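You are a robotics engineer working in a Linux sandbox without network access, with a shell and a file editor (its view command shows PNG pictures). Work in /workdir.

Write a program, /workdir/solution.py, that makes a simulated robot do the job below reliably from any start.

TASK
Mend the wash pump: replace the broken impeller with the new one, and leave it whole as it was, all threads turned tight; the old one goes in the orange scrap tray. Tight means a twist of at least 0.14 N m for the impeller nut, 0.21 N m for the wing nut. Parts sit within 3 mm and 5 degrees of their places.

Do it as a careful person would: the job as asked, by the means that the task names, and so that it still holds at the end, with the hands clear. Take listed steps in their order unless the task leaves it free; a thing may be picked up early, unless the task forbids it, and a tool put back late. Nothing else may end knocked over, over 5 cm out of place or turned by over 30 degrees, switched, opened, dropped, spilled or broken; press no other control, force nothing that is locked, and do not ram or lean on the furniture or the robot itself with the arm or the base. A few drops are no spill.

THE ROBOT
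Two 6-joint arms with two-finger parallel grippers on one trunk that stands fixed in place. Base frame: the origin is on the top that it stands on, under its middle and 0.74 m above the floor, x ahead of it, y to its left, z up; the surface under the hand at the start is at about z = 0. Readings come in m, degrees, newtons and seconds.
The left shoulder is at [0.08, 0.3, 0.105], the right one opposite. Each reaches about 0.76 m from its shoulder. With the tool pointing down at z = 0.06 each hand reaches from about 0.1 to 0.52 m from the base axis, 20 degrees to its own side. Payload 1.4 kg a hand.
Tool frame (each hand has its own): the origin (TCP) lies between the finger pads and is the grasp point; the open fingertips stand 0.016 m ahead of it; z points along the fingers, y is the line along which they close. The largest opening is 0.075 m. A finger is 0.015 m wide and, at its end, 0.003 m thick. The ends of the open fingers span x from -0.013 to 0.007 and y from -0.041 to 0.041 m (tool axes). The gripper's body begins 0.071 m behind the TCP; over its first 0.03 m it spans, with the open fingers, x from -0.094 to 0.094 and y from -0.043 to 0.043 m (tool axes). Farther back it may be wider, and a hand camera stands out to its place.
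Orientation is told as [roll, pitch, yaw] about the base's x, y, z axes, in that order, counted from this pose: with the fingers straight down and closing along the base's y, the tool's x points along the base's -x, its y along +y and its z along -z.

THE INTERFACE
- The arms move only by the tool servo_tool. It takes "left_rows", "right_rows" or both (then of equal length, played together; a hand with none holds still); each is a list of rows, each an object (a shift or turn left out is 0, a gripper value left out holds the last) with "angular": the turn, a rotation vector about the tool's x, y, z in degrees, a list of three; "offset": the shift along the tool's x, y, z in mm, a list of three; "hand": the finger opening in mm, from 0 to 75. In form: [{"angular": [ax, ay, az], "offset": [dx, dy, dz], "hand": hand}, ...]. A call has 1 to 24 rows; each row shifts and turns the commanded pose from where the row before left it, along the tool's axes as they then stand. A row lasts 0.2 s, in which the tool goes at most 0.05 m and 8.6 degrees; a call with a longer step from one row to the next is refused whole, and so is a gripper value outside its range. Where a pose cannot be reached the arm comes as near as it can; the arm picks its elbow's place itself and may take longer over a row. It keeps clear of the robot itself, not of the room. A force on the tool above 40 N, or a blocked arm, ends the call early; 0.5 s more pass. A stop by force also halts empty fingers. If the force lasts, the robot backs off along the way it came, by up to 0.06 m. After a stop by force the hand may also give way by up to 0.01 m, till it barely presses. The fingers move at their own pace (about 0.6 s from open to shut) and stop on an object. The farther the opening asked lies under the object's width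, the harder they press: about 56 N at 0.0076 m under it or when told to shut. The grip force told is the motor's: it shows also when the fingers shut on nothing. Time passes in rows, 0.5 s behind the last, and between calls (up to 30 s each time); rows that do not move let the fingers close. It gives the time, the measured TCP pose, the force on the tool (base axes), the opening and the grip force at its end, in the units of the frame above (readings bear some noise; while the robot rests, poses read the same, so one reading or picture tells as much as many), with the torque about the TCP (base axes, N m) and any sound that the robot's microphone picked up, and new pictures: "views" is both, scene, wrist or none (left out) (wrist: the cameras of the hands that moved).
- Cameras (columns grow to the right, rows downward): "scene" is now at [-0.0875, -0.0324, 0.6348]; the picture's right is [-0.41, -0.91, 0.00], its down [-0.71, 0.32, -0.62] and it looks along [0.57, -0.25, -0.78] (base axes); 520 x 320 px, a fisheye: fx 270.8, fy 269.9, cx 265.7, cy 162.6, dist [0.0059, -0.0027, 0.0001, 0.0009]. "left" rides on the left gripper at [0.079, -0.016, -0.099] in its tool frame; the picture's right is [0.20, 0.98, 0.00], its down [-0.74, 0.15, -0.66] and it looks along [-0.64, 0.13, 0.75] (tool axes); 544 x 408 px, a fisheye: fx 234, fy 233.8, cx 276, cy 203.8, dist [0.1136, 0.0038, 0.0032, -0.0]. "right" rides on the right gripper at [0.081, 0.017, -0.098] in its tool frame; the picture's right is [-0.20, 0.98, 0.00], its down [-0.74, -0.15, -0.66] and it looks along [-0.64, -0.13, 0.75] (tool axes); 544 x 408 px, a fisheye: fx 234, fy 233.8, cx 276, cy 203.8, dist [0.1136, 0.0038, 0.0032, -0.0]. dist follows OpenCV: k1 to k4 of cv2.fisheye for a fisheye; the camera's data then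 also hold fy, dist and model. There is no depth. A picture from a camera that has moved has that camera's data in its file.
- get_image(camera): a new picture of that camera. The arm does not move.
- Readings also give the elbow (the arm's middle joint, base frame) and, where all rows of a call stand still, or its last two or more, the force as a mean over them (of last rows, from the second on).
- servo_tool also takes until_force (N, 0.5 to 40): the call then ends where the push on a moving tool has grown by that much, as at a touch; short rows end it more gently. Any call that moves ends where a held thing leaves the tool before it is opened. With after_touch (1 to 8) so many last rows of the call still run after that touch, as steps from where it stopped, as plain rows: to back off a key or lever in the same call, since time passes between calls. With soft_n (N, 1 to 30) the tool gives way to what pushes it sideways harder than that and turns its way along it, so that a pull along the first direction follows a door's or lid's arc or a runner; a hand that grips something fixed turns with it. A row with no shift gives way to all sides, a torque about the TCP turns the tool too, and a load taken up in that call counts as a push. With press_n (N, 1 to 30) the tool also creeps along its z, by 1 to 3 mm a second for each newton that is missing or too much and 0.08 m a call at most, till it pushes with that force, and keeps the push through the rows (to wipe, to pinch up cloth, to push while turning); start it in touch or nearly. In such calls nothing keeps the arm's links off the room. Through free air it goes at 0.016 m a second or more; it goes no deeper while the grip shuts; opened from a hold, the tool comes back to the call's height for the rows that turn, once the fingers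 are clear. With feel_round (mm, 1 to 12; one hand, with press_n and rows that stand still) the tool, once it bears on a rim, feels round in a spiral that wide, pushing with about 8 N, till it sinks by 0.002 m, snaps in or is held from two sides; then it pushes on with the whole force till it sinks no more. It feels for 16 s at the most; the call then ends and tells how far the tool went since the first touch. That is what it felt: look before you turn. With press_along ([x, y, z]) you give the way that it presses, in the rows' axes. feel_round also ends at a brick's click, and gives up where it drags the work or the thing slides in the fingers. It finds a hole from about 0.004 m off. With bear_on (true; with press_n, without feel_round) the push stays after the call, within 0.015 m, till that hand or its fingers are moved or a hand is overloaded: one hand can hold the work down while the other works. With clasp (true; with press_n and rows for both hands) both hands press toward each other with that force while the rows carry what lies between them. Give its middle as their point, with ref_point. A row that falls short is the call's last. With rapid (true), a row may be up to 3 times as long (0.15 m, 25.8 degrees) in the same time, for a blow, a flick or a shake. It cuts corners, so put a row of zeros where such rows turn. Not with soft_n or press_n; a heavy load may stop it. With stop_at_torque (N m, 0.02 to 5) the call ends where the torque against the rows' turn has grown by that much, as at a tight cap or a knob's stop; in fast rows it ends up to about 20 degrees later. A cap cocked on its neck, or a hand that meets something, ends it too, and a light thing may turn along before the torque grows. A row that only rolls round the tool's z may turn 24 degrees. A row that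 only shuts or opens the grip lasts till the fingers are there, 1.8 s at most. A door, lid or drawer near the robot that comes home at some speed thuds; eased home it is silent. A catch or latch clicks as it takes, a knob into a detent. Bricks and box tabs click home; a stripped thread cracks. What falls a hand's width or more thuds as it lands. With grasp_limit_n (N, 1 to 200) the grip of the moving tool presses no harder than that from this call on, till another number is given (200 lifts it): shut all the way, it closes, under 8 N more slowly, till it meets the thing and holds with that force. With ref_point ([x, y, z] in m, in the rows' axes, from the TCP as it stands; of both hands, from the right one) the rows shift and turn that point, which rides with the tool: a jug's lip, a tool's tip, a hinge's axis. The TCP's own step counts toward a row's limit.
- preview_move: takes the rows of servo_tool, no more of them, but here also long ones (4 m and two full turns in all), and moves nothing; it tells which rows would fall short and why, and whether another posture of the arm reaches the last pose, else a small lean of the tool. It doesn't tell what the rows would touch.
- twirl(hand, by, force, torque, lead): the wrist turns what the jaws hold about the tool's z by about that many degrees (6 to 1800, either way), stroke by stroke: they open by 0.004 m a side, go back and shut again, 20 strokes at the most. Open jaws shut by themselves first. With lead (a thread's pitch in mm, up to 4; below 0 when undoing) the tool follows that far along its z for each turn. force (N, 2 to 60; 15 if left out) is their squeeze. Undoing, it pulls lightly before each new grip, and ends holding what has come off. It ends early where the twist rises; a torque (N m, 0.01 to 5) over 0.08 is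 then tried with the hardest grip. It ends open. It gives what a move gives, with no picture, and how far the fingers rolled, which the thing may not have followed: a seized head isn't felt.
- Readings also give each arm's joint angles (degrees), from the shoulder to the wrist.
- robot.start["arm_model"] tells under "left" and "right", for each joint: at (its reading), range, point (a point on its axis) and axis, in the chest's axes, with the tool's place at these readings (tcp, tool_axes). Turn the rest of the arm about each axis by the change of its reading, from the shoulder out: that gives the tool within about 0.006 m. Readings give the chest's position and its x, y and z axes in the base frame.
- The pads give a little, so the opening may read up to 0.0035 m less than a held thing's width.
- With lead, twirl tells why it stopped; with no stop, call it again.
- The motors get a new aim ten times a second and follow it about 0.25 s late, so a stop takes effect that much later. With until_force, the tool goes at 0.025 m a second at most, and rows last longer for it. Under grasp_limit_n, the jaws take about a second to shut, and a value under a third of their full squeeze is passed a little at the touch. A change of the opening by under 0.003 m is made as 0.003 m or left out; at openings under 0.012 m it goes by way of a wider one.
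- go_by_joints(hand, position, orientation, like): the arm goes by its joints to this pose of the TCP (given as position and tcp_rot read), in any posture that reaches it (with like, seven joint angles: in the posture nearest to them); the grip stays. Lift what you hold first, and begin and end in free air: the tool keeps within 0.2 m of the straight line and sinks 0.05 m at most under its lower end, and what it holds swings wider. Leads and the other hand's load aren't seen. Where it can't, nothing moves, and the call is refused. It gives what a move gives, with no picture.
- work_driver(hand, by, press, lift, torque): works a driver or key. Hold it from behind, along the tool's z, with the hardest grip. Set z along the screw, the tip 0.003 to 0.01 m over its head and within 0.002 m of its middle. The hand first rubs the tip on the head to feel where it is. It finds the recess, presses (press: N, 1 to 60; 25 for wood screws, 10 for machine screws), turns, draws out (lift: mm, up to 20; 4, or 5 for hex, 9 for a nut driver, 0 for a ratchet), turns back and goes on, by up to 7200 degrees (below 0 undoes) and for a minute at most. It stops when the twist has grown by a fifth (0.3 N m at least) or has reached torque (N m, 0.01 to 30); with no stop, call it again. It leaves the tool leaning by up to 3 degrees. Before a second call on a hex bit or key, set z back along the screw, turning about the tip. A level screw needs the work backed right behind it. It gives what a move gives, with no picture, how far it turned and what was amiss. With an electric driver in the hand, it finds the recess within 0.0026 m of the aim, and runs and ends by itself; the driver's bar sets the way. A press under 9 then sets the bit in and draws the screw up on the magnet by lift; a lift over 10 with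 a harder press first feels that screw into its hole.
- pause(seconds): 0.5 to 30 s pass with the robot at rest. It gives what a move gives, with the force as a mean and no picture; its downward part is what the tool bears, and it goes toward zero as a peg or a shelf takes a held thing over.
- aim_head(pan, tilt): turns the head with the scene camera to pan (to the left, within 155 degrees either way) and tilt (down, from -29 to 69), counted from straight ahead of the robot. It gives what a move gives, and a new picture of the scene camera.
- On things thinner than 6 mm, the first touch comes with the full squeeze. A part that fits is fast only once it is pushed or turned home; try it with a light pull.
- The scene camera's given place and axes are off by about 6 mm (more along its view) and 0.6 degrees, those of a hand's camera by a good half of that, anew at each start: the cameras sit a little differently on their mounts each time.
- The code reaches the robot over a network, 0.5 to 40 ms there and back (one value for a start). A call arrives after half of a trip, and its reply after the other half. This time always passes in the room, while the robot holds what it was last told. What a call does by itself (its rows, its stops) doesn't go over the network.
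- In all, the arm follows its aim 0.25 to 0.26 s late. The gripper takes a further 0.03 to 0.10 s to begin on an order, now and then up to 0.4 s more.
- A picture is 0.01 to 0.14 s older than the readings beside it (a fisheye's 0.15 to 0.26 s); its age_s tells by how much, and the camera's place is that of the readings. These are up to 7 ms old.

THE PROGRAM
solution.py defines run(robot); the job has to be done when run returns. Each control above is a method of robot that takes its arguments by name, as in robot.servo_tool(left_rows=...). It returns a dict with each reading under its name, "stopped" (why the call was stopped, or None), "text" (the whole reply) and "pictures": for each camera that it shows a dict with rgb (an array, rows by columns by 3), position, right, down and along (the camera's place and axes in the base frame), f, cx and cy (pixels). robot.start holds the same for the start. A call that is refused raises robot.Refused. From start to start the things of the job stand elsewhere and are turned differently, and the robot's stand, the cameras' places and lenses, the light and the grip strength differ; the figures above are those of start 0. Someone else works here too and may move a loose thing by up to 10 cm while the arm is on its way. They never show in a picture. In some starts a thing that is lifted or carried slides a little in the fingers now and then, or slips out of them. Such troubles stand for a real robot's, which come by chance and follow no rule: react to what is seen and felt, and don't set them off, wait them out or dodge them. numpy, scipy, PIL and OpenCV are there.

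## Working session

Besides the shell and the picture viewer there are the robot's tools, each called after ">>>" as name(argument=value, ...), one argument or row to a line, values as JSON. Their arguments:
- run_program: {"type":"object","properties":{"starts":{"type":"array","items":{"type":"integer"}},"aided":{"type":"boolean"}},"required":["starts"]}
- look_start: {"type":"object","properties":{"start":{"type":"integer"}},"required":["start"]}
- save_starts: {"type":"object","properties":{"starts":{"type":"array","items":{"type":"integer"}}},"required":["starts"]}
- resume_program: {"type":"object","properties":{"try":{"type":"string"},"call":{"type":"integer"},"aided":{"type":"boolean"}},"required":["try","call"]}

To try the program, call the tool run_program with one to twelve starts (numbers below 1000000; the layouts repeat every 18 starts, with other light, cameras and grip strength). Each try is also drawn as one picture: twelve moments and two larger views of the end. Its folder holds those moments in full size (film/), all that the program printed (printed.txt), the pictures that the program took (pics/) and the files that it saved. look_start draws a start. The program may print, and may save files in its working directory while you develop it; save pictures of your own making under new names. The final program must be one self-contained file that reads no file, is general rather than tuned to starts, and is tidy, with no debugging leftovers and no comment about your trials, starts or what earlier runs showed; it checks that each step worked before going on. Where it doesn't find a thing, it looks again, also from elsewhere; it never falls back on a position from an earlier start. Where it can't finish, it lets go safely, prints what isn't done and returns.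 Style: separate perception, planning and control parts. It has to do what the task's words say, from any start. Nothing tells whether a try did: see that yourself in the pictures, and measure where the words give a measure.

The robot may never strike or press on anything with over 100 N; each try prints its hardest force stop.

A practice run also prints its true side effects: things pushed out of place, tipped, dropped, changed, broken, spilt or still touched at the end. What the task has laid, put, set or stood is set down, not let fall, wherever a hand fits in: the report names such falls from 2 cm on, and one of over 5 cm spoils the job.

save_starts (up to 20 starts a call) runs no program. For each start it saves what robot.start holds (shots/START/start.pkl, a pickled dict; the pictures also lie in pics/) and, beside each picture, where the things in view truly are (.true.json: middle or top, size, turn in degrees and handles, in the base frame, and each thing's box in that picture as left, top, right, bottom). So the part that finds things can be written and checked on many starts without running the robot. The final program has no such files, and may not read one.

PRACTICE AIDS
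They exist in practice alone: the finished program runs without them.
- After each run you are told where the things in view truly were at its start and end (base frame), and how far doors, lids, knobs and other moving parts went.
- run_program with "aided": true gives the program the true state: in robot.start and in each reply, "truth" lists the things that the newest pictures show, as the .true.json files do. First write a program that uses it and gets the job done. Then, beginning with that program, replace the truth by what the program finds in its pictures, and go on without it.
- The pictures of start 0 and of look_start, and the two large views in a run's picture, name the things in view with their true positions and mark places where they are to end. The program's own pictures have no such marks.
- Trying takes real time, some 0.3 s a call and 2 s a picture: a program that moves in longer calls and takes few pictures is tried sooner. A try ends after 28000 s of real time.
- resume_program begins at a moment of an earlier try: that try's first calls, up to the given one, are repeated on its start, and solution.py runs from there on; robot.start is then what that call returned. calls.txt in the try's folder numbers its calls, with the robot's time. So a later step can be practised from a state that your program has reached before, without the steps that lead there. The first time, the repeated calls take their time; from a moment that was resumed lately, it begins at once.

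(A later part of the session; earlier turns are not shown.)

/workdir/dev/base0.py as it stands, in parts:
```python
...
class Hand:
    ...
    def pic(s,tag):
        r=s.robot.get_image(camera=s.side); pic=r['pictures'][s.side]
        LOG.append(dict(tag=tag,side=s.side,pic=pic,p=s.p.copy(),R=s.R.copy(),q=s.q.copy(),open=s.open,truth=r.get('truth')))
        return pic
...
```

View /workdir/v/m.png

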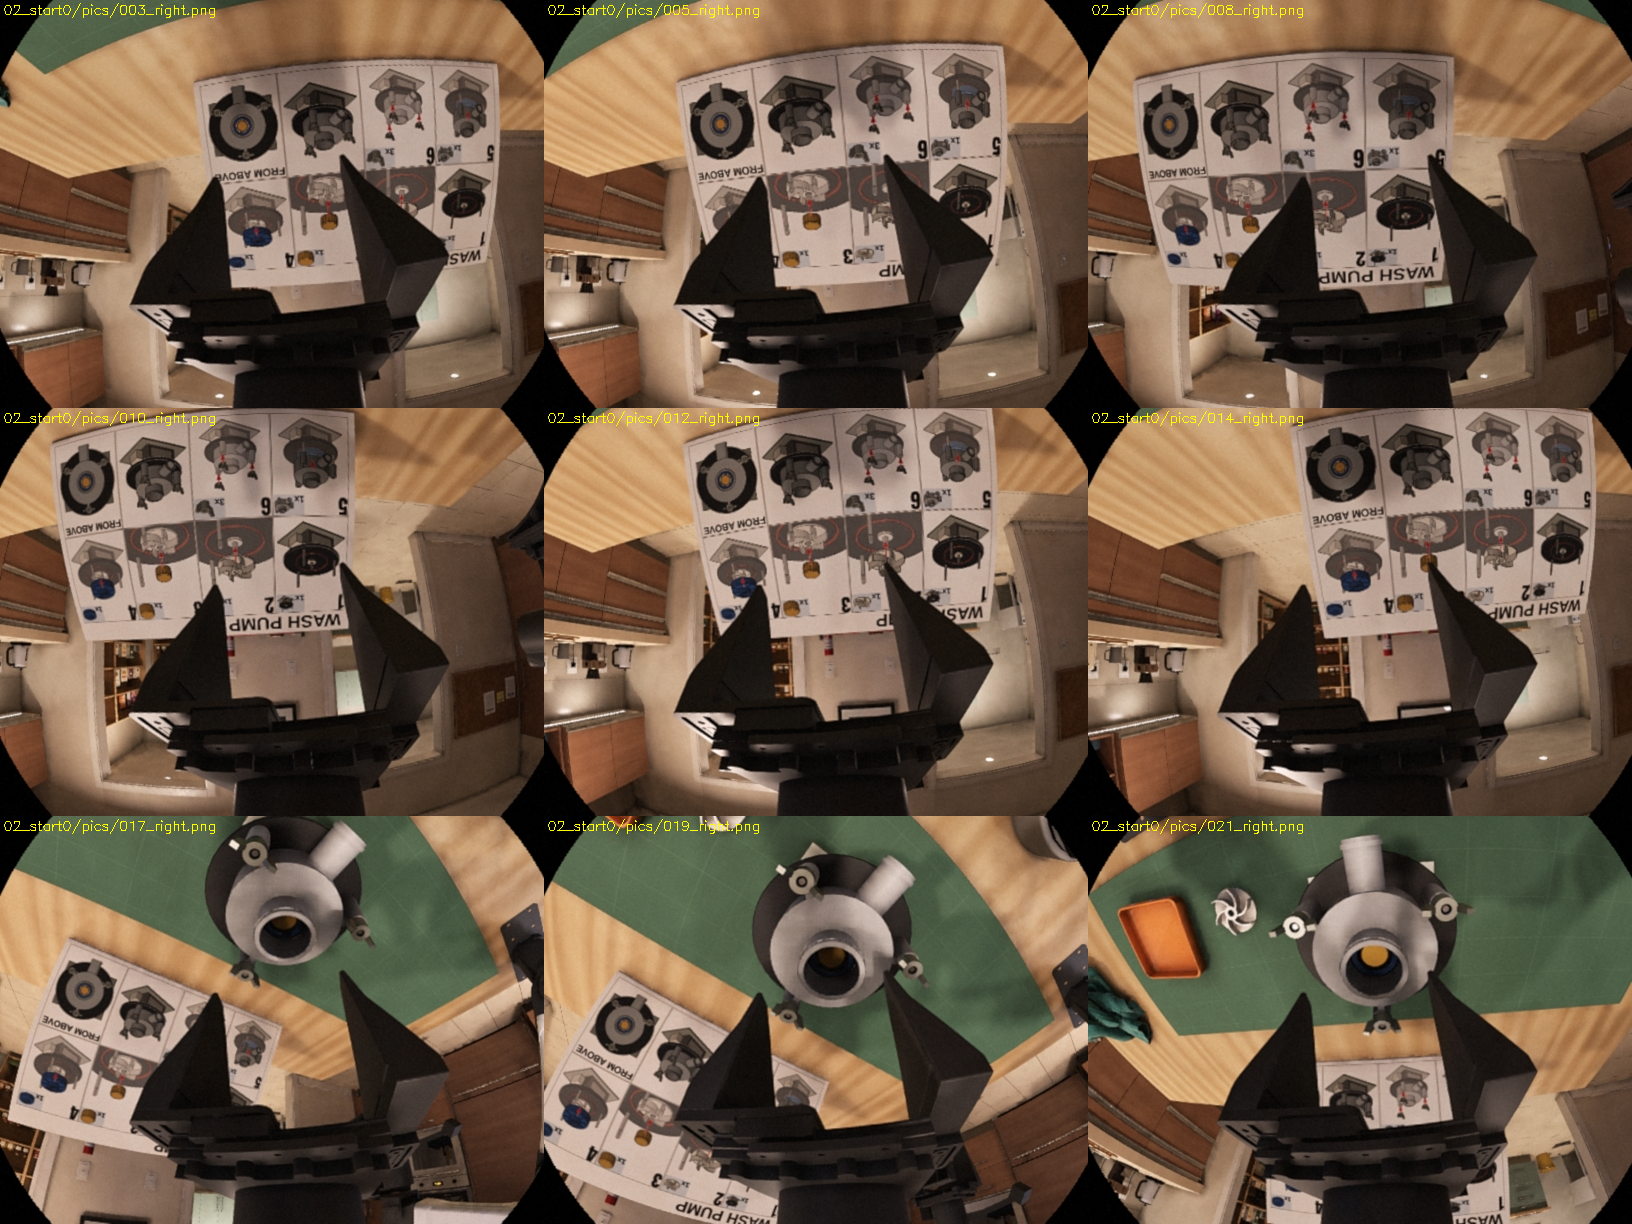

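View /workdir/v/m2.png

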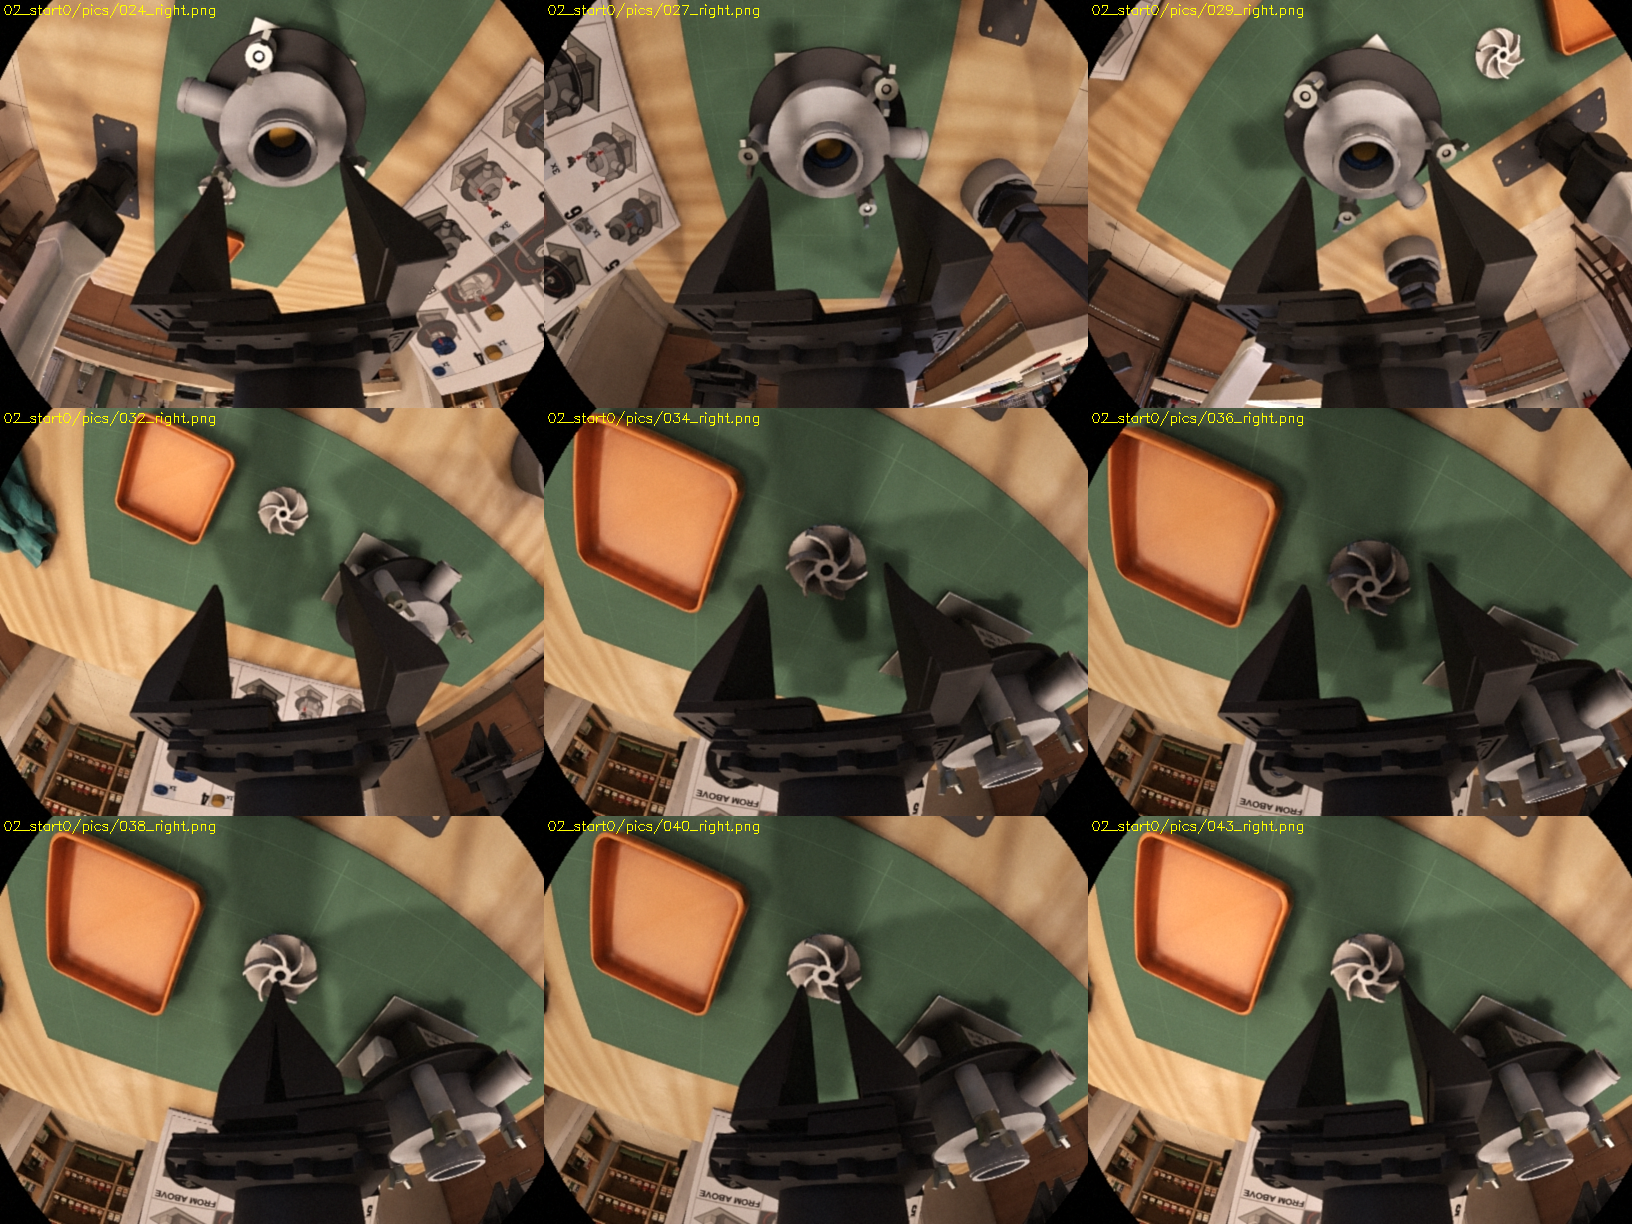

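```bash
cd /workdir; python3 - <<'E'
import cv2,numpy as np
def crop(f,box,s=5,rot=True):
    im=cv2.imread(f)[box[1]:box[3],box[0]:box[2]]
    im=cv2.resize(im,None,fx=s,fy=s,interpolation=cv2.INTER_LANCZOS4)
    im=np.clip(255*(im/255.)**0.8*1.2,0,255).astype(np.uint8)
    return cv2.rotate(im,cv2.ROTATE_180) if rot else im
cv2.imwrite('v/a.png',crop('runs/002_start0/pics/010_right.png',(45,0,365,240),5))
cv2.imwrite('v/b.png',crop('runs/002_start0/pics/021_right.png',(160,0,420,240),5,False))
cv2.imwrite('v/c.png',crop('runs/002_start0/pics/040_right.png',(220,100,544,400),4,False))
E
```

```text
(no output)
```

View /workdir/v/a.png

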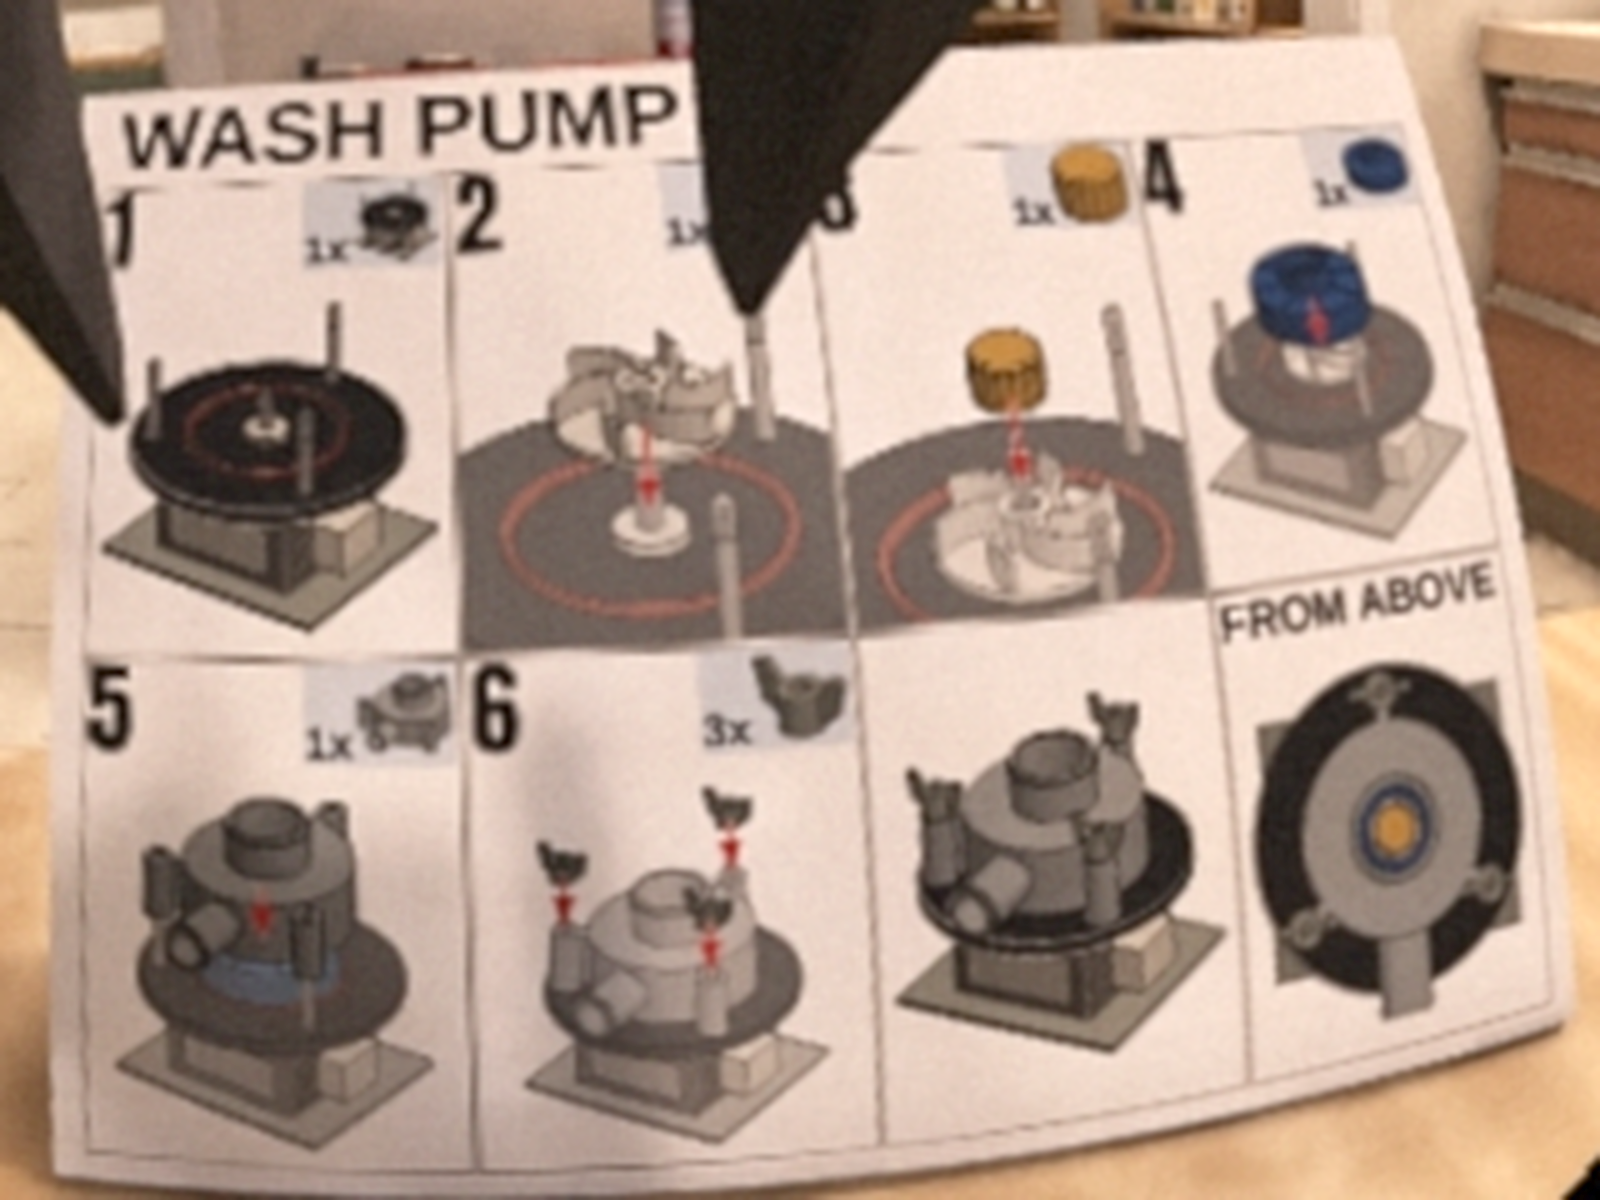

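View /workdir/v/b.png

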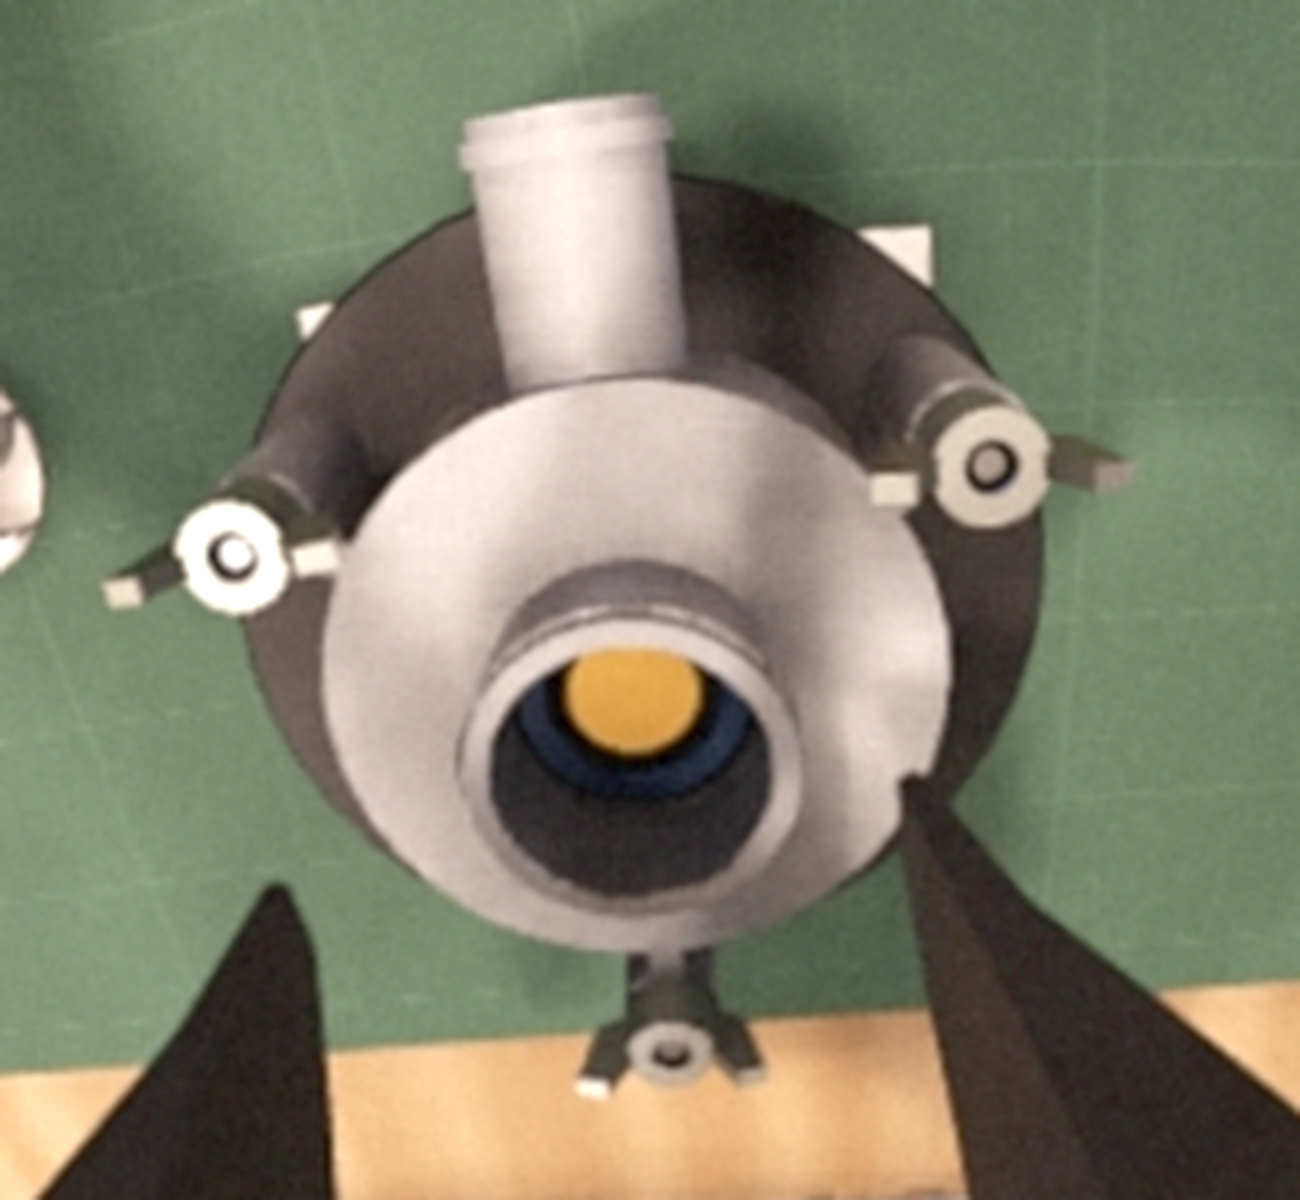

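View /workdir/v/c.png

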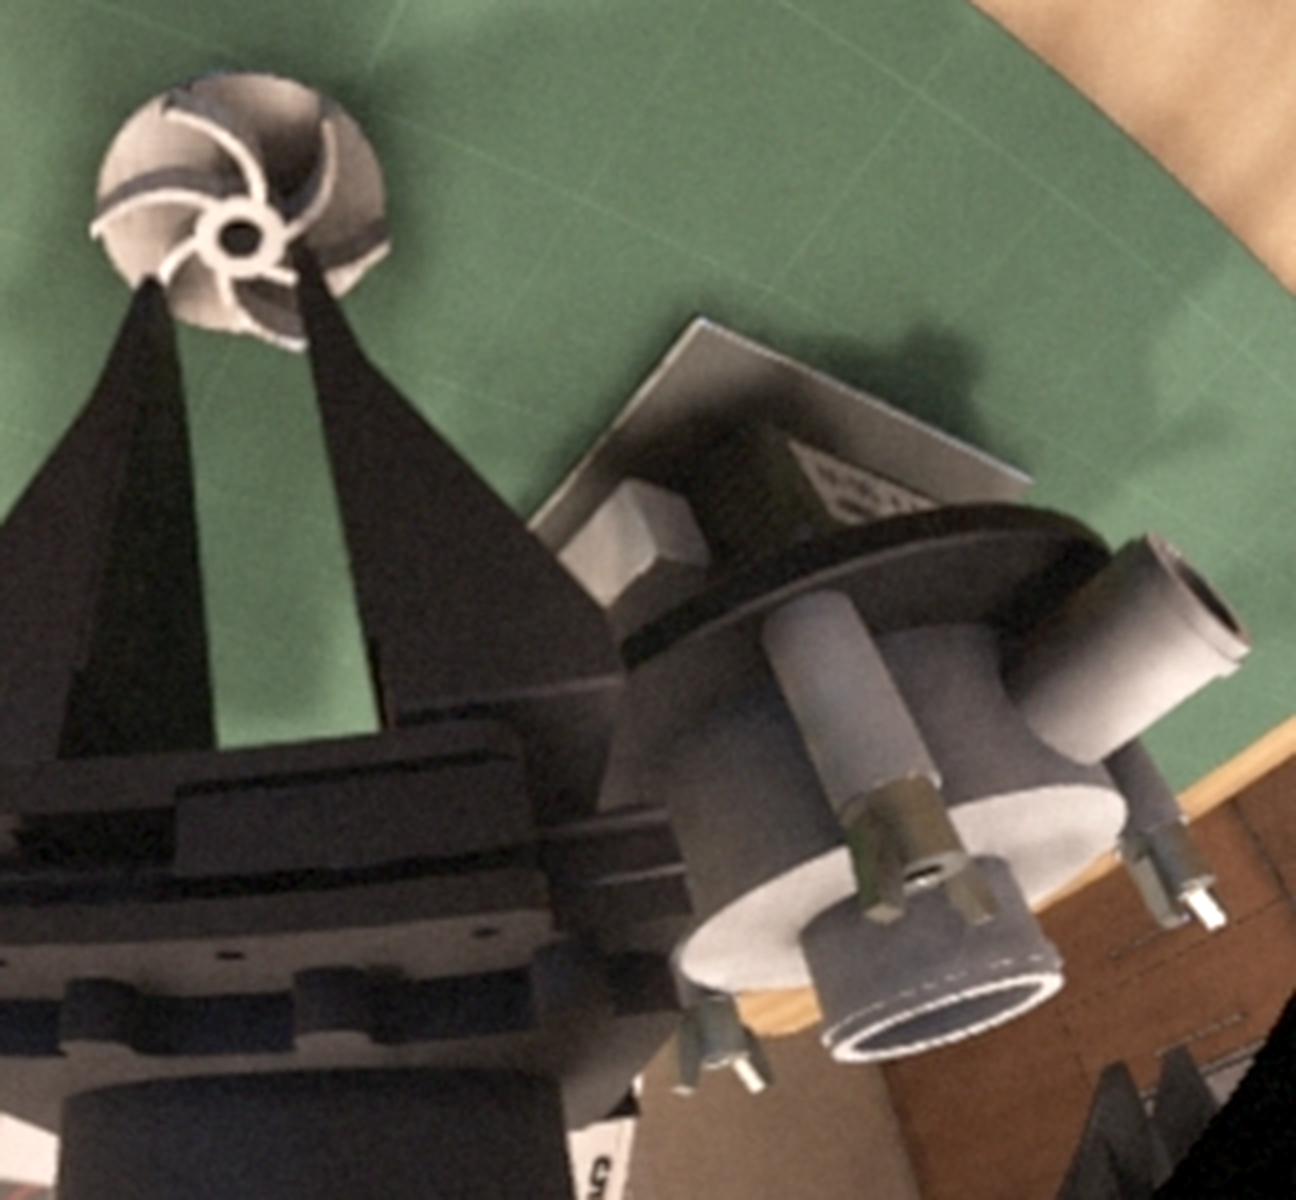

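```bash
cd /workdir; cat > dev/vis0.py <<'E'
import numpy as np, cv2, pickle
from scipy.spatial.transform import Rotation as Rot
from scipy.optimize import least_squares
from scipy.ndimage import map_coordinates
np.set_printoptions(precision=2,suppress=True,linewidth=170)
class Cam:
    def __init__(s,pic):
        s.p=np.array(pic['position'])*1000; R=np.array([pic['right'],pic['down'],pic['along']]).T
        u,_,vt=np.linalg.svd(R); s.R=u@vt
        s.f=np.array([pic['f'],pic['fy']]); s.c=np.array([pic['cx'],pic['cy']]); s.k=np.array(pic['dist']); s.rgb=pic['rgb']
    def projc(s,X):
        r=np.hypot(X[...,0],X[...,1])+1e-12; t=np.arctan2(r,X[...,2]); t2=t*t
        d=t*(1+t2*(s.k[0]+t2*(s.k[1]+t2*(s.k[2]+t2*s.k[3]))))
        return X[...,:2]*(d/r)[...,None]*s.f+s.c
    def proj(s,X,p=None,R=None):
        return s.projc((np.asarray(X,float)-(s.p if p is None else p))@(s.R if R is None else R))
    def rayc(s,uv):
        m=(np.asarray(uv,float)-s.c)/s.f; d=np.linalg.norm(m,axis=-1)+1e-12; t=d.copy()
        for _ in range(20):
            t2=t*t; t=t-(t*(1+t2*(s.k[0]+t2*(s.k[1]+t2*(s.k[2]+t2*s.k[3]))))-d)/(1+t2*(3*s.k[0]+t2*(5*s.k[1]+t2*(7*s.k[2]+9*t2*s.k[3]))))
        return np.concatenate([m*(np.sin(t)/d)[...,None],np.cos(t)[...,None]],-1)
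    def onz(s,uv,z):
        d=s.rayc(uv)@s.R.T; return s.p+d*((z-s.p[2])/d[...,2])[...,None]
def circ(c,r,z,n=72):
    a=np.linspace(0,2*np.pi,n,endpoint=False); return np.c_[c[0]+r*np.cos(a),c[1]+r*np.sin(a),np.full(n,z)]
def draw(cam,pts,S=2,p=None,R=None,col=(0,0,255),im=None):
    if im is None: im=cv2.resize(np.ascontiguousarray(cam.rgb[...,::-1]),None,fx=S,fy=S,interpolation=cv2.INTER_CUBIC)
    for u in cam.proj(pts,p,R):
        if np.abs(u).max()<2000: cv2.circle(im,tuple(np.round(((u+.5)*S-.5)*16).astype(int)),12,col,-1,cv2.LINE_AA,4)
    return im
def tile(ims,cols,out):
    h=max(i.shape[0] for i in ims); w=max(i.shape[1] for i in ims); rows=(len(ims)+cols-1)//cols
    M=np.zeros((rows*h,cols*w,3),np.uint8)
    for k,i in enumerate(ims): M[(k//cols)*h:(k//cols)*h+i.shape[0],(k%cols)*w:(k%cols)*w+i.shape[1]]=i
    cv2.imwrite(out,M)
E
cat > /tmp/a.py <<'E'
import sys; sys.path.insert(0,'dev')
from vis0 import *
L=pickle.load(open('runs/002_start0/log.pkl','rb'))
c=(260,-100); ims=[]
S=[(60,0),(-34.4,49.1),(-34.4,-49.1)]
M=np.vstack([circ(c,72,74),circ(c,45,116),circ(c,16,134,30),circ(c,19.5,134,30)]+[circ(np.add(c,s),7.5,122,14) for s in S])
for e in L[6:12]:
    cam=Cam(e['pic']); ims.append(draw(cam,M,2)[:520,260:860])
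    print((cam.p-e['p']*1000)@e['R'], Rot.from_matrix(e['R'].T@cam.R).as_rotvec(degrees=True))
tile(ims,3,'v/a.png')
print(L[8]['truth'])
E
python3 /tmp/a.py
```

```text
[ 80.92  16.68 -98.55] [-29.57 -36.25  96.82]
[ 81.01  16.59 -98.75] [-29.55 -36.18  96.78]
[ 80.85  16.27 -98.71] [-29.5  -36.21  96.78]
[ 80.27  16.13 -98.65] [-29.56 -36.18  96.82]
[ 80.93  17.1  -98.77] [-29.53 -36.2   96.81]
[ 80.64  17.33 -98.65] [-29.53 -36.33  96.76]
[{'name': 'new impeller', 'centre': [0.222, -0.261, 0.015], 'size': [0.054, 0.054, 0.013], 'yaw': 57.0, 'tilt': 0, 'foot_top_z': [0.008, 0.021]}, {'name': 'guide ring', 'centre': [0.26, -0.1, 0.091], 'size': [0.076, 0.076, 0.034], 'yaw': -90.0, 'tilt': 0, 'foot_top_z': [0.074, 0.108]}, {'name': 'pump housing', 'centre': [0.253, -0.1, 0.104], 'size': [0.115, 0.15, 0.06], 'yaw': -90.0, 'tilt': 0, 'foot_top_z': [0.074, 0.134]}, {'name': 'impeller nut', 'centre': [0.26, -0.1, 0.099], 'size': [0.022, 0.022, 0.015], 'yaw': -90.0, 'tilt': 0, 'foot_top_z': [0.091, 0.106]}, {'name': 'wing nut', 'centre': [0.32, -0.1, 0.12], 'size': [0.032, 0.015, 0.02], 'yaw': -90.0, 'tilt': 0, 'foot_top_z': [0.11, 0.13]}, {'name': 'wing nut', 'centre': [0.226, -0.051, 0.12], 'size': [0.032, 0.015, 0.02], 'yaw': -90.0, 'tilt': 0, 'foot_top_z': [0.11, 0.13]}, {'name': 'wing nut', 'centre': [0.226, -0.149, 0.12], 'size': [0.032, 0.015, 0.02], 'yaw': -90.0, 'tilt': 0, 'foot_top_z': [0.11, 0.13]}, {'name': 'scrap', 'top': [0.229, -0.386, 0.012], 'size': [0.104, 0.104], 'yaw': 171.0}, {'name': 'wash pump motor', 'centre': [0.26, -0.1, 0.065], 'size': [0.144, 0.144, 0.113], 'yaw': -90.0, 'tilt': 0, 'foot_top_z': [0.008, 0.121]}, {'name': 'green parts board', 'centre': [0.27, -0.1, 0.004], 'size': [0.82, 0.29, 0.008], 'yaw': -90.0, 'tilt': 0, 'foot_top_z': [0.0, 0.008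]}, {'name': 'orange scrap tray', 'centre': [0.229, -0.386, 0.019], 'size': [0.11, 0.11, 0.022], 'yaw': 171.0, 'tilt': 0, 'foot_top_z': [0.008, 0.03]}, {'name': 'pump leaflet', 'centre': [0.602, -0.124, 0.133], 'size': [0.42, 0.193, 0.265], 'yaw': -90.0, 'tilt': 0, 'foot_top_z': [0.0, 0.265]}]
```

View /workdir/v/a.png

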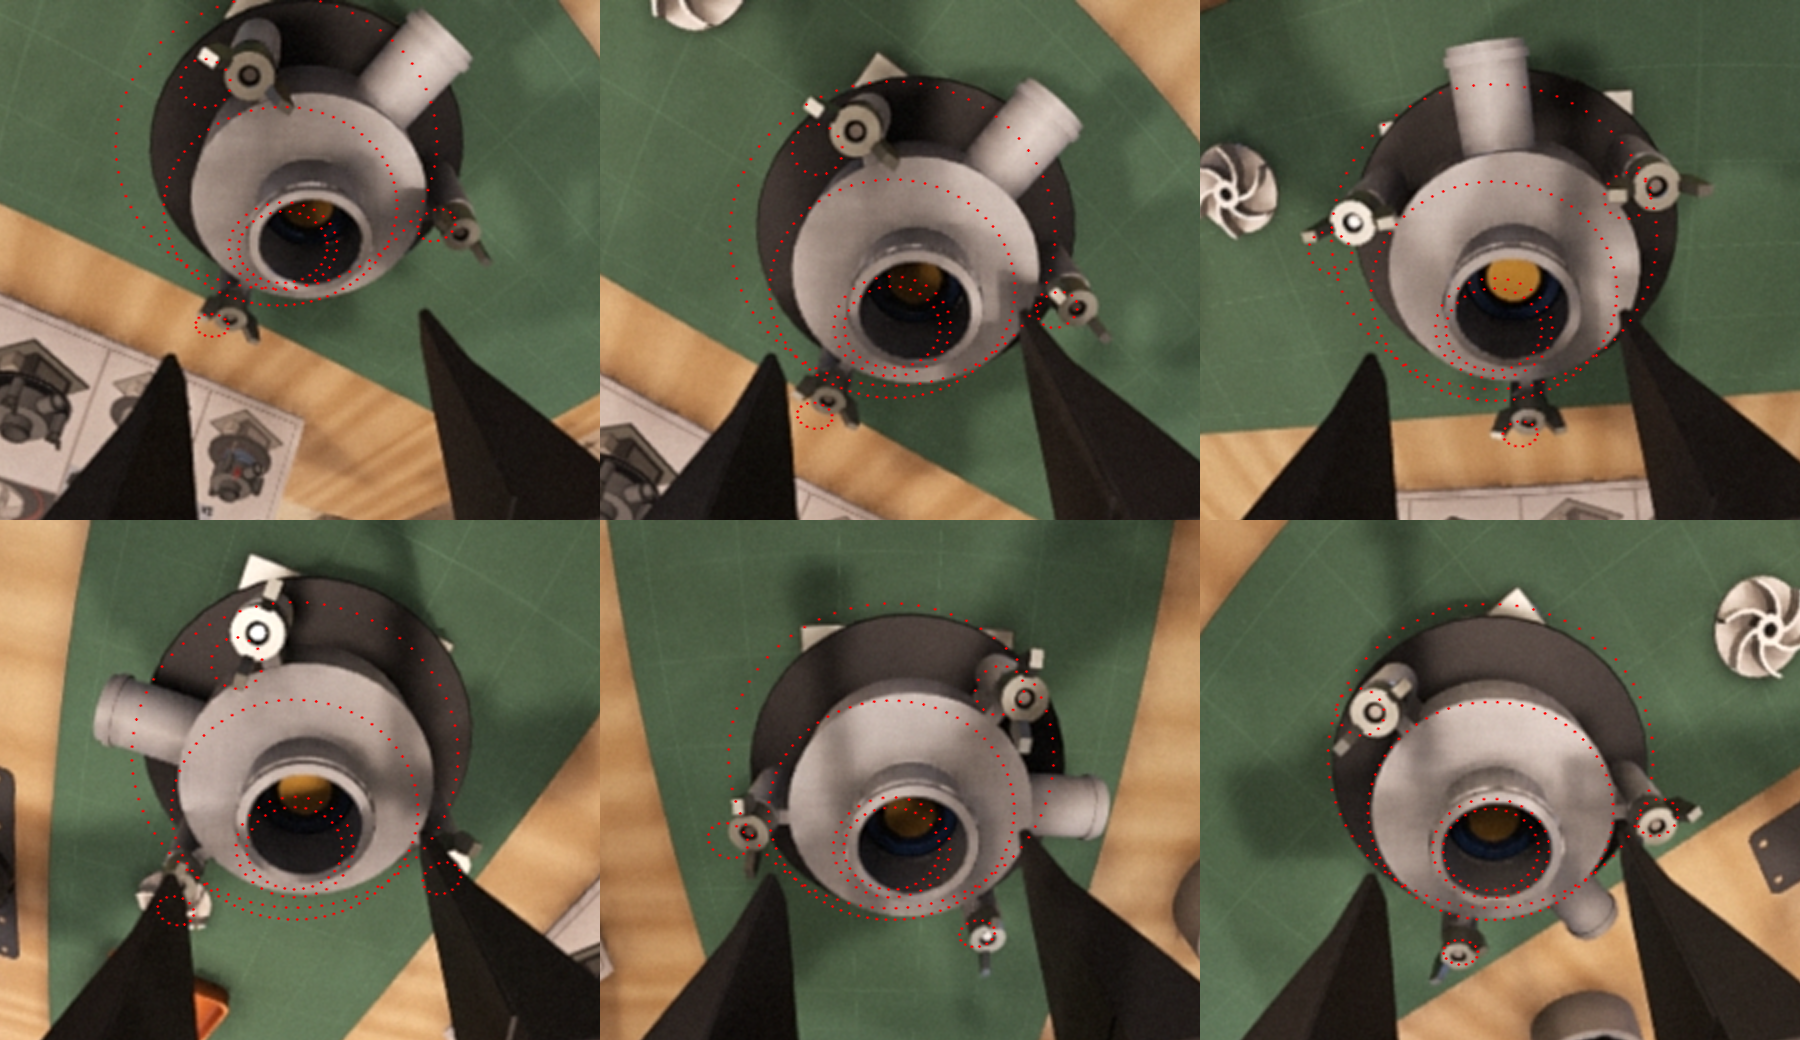

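```bash
cd /workdir; cat >> dev/vis0.py <<'E'
def edge_search(cam,X,T,p,R,rng=4,pol=0,img=None):
    """X,T: points and tangents; returns edge pixel, normal, strength"""
    u=cam.proj(X,p,R); t=cam.proj(X+0.2*T,p,R)-u; t/=np.linalg.norm(t,axis=1)[:,None]+1e-9; n=np.c_[t[:,1],-t[:,0]]
    s=np.arange(-rng-1,rng+1.01,0.5)
    if img is None: img=cv2.GaussianBlur(cam.rgb.astype(np.float32),(0,0),0.6)
    prof=0
    for o in (-1.5,0,1.5):
        P=(u[:,None]+s[None,:,None]*n[:,None]+o*t[:,None]).astype(np.float32)
        prof=prof+cv2.remap(img,P[...,0],P[...,1],cv2.INTER_CUBIC)/3
    g=prof[:,2:]-prof[:,:-2]; s=s[1:-1]
    m=np.linalg.norm(g,axis=2) if np.all(pol==0) else np.where(np.reshape(pol,(-1,1))==0,np.linalg.norm(g,axis=2),g.sum(2)/1.73*np.reshape(pol,(-1,1)))
    k=np.argmax(m[:,1:-1]*np.exp(-.5*(s[1:-1]/rng)**2),1)+1; i=np.arange(len(u))
    a,b,c=m[i,k-1],m[i,k],m[i,k+1]; d=np.clip(.5*(a-c)/(a-2*b+c-1e-6),-1,1)
    ok=(b>=a)&(b>=c)&(u[:,0]>4)&(u[:,1]>4)&(u[:,0]<cam.rgb.shape[1]-4)&(u[:,1]<cam.rgb.shape[0]-4)
    return u+n*(s[k]+.5*d)[:,None],n,np.where(ok,b,0)
def hit_cyl(X,p,c,r,z0,z1):
    d=p-X; o=X[:,:2]-np.array(c); a=(d[:,:2]**2).sum(1); b=(o*d[:,:2]).sum(1); cc=(o*o).sum(1)-r*r
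    D=b*b-a*cc; q=np.sqrt(np.maximum(D,0)); t0=(-b-q)/a; t1=(-b+q)/a
    ta=(z0-X[:,2])/d[:,2]; tb=(z1-X[:,2])/d[:,2]
    lo=np.maximum(np.maximum(t0,np.minimum(ta,tb)),0); hi=np.minimum(np.minimum(t1,np.maximum(ta,tb)),1)
    return (D>0)&(hi-lo>0.004)
E
cat > /tmp/a.py <<'E'
import sys; sys.path.insert(0,'dev')
from vis0 import *
L=pickle.load(open('runs/002_start0/log.pkl','rb'))[6:12]
c=np.array((260,-100.)); ims=[]
S=np.array([(-34.4,-49.1),(-34.4,49.1),(60,0)])
pts=[[(249,75),(461,232),(228,320),(310,238)],[(856,131),(1077,307),(828,400),(915,308)],[(1353,222),(1656,185),(1528,422),(1513,309)],
[(172,885),(258,632),(458,862),(305,823)],[(1025,698),(987,937),(748,832),(911,842)],[(1657,825),(1459,954),(1374,712),(1497,848)]]
cams=[Cam(e['pic']) for e in L]; X0=np.vstack([np.c_[S+c,[122]*3],[[*c,134]]])
def pose(cam,x): return cam.p+x[:3],Rot.from_rotvec(x[3:6],degrees=True).as_matrix()@cam.R
xs=[]
for k,cam in enumerate(cams):
    u=(np.array(pts[k])-[600*(k%3)-260,520*(k//3)]+.5)/2-.5
    r=least_squares(lambda x:np.r_[(cam.proj(X0,*pose(cam,x))-u).ravel(),x[:3]/8,x[3:]/3],np.zeros(6)); xs.append(r.x); print(r.x,r.fun[:8])
names=['rb','zb','rni','rno','zh','rh','rbore','sx','sy']; g=np.array([44,116,17,20,122,7.5,3.3,-34.4,49.1])
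def model(g):
    S=np.array([(g[7],-g[8]),(g[7],g[8]),(60,0)])
    C=[(c,72,74,90),(c,g[0],g[1],72),(c,g[2],134,48),(c,g[3],134,48)]+[(c+s,g[5],g[4],20) for s in S]+[(c+s,g[6],g[4],10) for s in S]
    X=np.vstack([circ(*a) for a in C]); T=np.vstack([np.c_[-(circ(*a)-[*a[0],0])[:,1],(circ(*a)-[*a[0],0])[:,0],np.zeros(a[3])]/a[1] for a in C])
    return X,T,np.concatenate([[i]*a[3] for i,a in enumerate(C)])
x=np.r_[g,np.ravel(xs)]; G=len(g)
for it,rng in enumerate([6,5,4,3,2,2,1.5,1.5]):
    X,T,ID=model(x[:G]); obs=[]
    for k,cam in enumerate(cams):
        p,R=pose(cam,x[G+6*k:]); pol=np.where(ID==2,-1,np.where(ID==1,1,0))
        e,n,w=edge_search(cam,X,T,p,R,rng,0)
        vis=~hit_cyl(X,p,c,x[0]+.5,74,x[1]-.5)&((ID>1)|~hit_cyl(X,p,c,22,100,134))
        for s in S: vis&=(ID>3)|~hit_cyl(X,p,c+s,10,74,124)
        dark=cv2.erode(cam.rgb.max(2),np.ones((1,1)))
        u=cam.proj(X,p,R); fing=((u[:,1]>170)&(u[:,0]<228))|((u[:,1]>150)&(u[:,0]>335)&(u[:,0]<345+(u[:,1]-150)))
        ok=vis&(w>6)&~fing; obs.append((ok,e,n))
    def f(x):
        X,_,_=model(x[:G]); r=[]
        for k,cam in enumerate(cams):
            ok,e,n=obs[k]; r.append(((cam.proj(X[ok],*pose(cam,x[G+6*k:]))-e[ok])*n[ok]).sum(1)); r.append(x[G+6*k:G+6*k+6]/[30,30,30,10,10,10])
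        return np.concatenate(r)
    r=least_squares(f,x,loss='cauchy',f_scale=max(.3,rng/5)); x=r.x
    print(dict(zip(names,x[:G].round(2))),np.median(np.abs(r.fun)))
for k,cam in enumerate(cams):
    p,R=pose(cam,x[G+6*k:]); e=L[k]; Rt=R@cam.R.T; tcp=p+Rt@(e['p']*1000-cam.p)
    print(x[G+6*k:G+6*k+6],'tcp err',tcp-e['p']*1000,'tool axes',(tcp-e['p']*1000)@e['R'],x[G+6*k+3:G+6*k+6]@e['R'],e['q'])
    ims.append(draw(cam,model(x[:G])[0][obs[k][0]],3,p,R)[:700,420:1200])
tile(ims,2,'v/a.png')
E
python3 /tmp/a.py
```

```text
[ 9.53 -2.89  7.62 -3.43  0.42  2.39] [-0.19 -1.07 -0.66 -0.46  0.95 -0.83 -0.07  2.33]
[10.2   1.06  8.63 -3.44  0.23  2.73] [-0.08 -0.56 -0.2  -0.54  0.34 -0.6  -0.07  1.66]
[ 6.06 -6.75  3.58 -1.95  0.75  3.05] [ 0.05 -0.37 -0.2  -0.32  0.29 -0.44 -0.13  1.1 ]
[-1.86 -9.2  -0.36 -0.79  0.66  2.35] [ 2.82  0.5  -0.7  -2.26 -2.46  0.86  0.42  1.14]
[ 7.7   4.36  6.53 -2.05 -1.06  2.45] [-0.45 -0.79  0.05 -0.5   0.2  -1.01  0.18  2.21]
[ 0.59  5.39  6.85 -1.39 -1.65  1.94] [-0.   -0.53  0.57 -0.45  0.21 -0.62 -0.73  1.54]
{'rb': np.float64(47.25), 'zb': np.float64(110.59), 'rni': np.float64(19.0), 'rno': np.float64(19.01), 'zh': np.float64(122.81), 'rh': np.float64(7.4), 'rbore': np.float64(3.37), 'sx': np.float64(-34.67), 'sy': np.float64(49.46)} 0.17940806193689923
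{'rb': np.float64(47.34), 'zb': np.float64(110.63), 'rni': np.float64(19.03), 'rno': np.float64(19.02), 'zh': np.float64(122.97), 'rh': np.float64(7.46), 'rbore': np.float64(3.39), 'sx': np.float64(-34.66), 'sy': np.float64(49.49)} 0.14917060189060743
{'rb': np.float64(47.29), 'zb': np.float64(110.56), 'rni': np.float64(18.99), 'rno': np.float64(18.99), 'zh': np.float64(123.13), 'rh': np.float64(7.51), 'rbore': np.float64(3.37), 'sx': np.float64(-34.64), 'sy': np.float64(49.4)} 0.13949738993460917
{'rb': np.float64(47.24), 'zb': np.float64(110.52), 'rni': np.float64(18.96), 'rno': np.float64(18.96), 'zh': np.float64(123.23), 'rh': np.float64(7.53), 'rbore': np.float64(3.35), 'sx': np.float64(-34.61), 'sy': np.float64(49.34)} 0.12912834745026086
{'rb': np.float64(47.22), 'zb': np.float64(110.5), 'rni': np.float64(18.94), 'rno': np.float64(18.94), 'zh': np.float64(123.28), 'rh': np.float64(7.55), 'rbore': np.float64(3.36), 'sx': np.float64(-34.58), 'sy': np.float64(49.31)} 0.11549158392125827
{'rb': np.float64(47.22), 'zb': np.float64(110.5), 'rni': np.float64(18.94), 'rno': np.float64(18.94), 'zh': np.float64(123.29), 'rh': np.float64(7.54), 'rbore': np.float64(3.36), 'sx': np.float64(-34.6), 'sy': np.float64(49.3)} 0.114060595049255
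{'rb': np.float64(47.21), 'zb': np.float64(110.52), 'rni': np.float64(18.93), 'rno': np.float64(18.93), 'zh': np.float64(123.28), 'rh': np.float64(7.55), 'rbore': np.float64(3.36), 'sx': np.float64(-34.58), 'sy': np.float64(49.32)} 0.10453452445982589
{'rb': np.float64(47.21), 'zb': np.float64(110.53), 'rni': np.float64(18.93), 'rno': np.float64(18.93), 'zh': np.float64(123.31), 'rh': np.float64(7.55), 'rbore': np.float64(3.36), 'sx': np.float64(-34.58), 'sy': np.float64(49.33)} 0.10057248328813262
[ 6.14 -4.68  6.08 -3.07 -0.68  2.46] tcp err [ 4.4  -5.02  3.82] tool axes [-0.63 -6.67 -3.77] [ 1.91  1.67 -3.09] [45.   0.2  0.  86.5 77.9 90.2  0.3]
[ 8.38 -2.02  6.97 -2.44 -0.38  2.93] tcp err [ 6.71 -2.73  5.49] tool axes [-2.85 -6.69 -5.46] [ 1.98  1.45 -2.94] [45.1 12.8  0.  80.  86.9 90.1  0.1]
[ 3.93 -4.94  3.84 -2.58  0.19  3.07] tcp err [ 4.45 -5.07  4.28] tool axes [-4.38 -5.12 -4.3 ] [ 2.6   0.21 -3.05] [39.4 10.7  0.  82.7 86.9 89.9 38.8]
[-3.28 -2.47 -0.59 -2.83  0.6   3.01] tcp err [-0.12 -5.81  3.04] tool axes [-4.96 -3.04 -3.04] [ 1.95 -2.16 -3.  ] [36.   1.5  0.  93.  85.8 89.9 95.9]
[10.15  4.25  7.89 -2.34 -0.25  2.5 ] tcp err [7.08 0.18 4.61] tool axes [ 1.03 -6.98 -4.64] [-0.15  2.36 -2.49] [ 51.6   9.6   0.   84.1  86.7  89.9 -48.2]
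[ 6.01  8.26  5.74 -2.25 -0.02  2.78] tcp err [3.52 1.31 3.66] tool axes [ 2.36 -2.9  -3.68] [-1.94  1.18 -2.77] [ 53.7   1.6   0.   92.8  85.9  89.9 -95.8]
```

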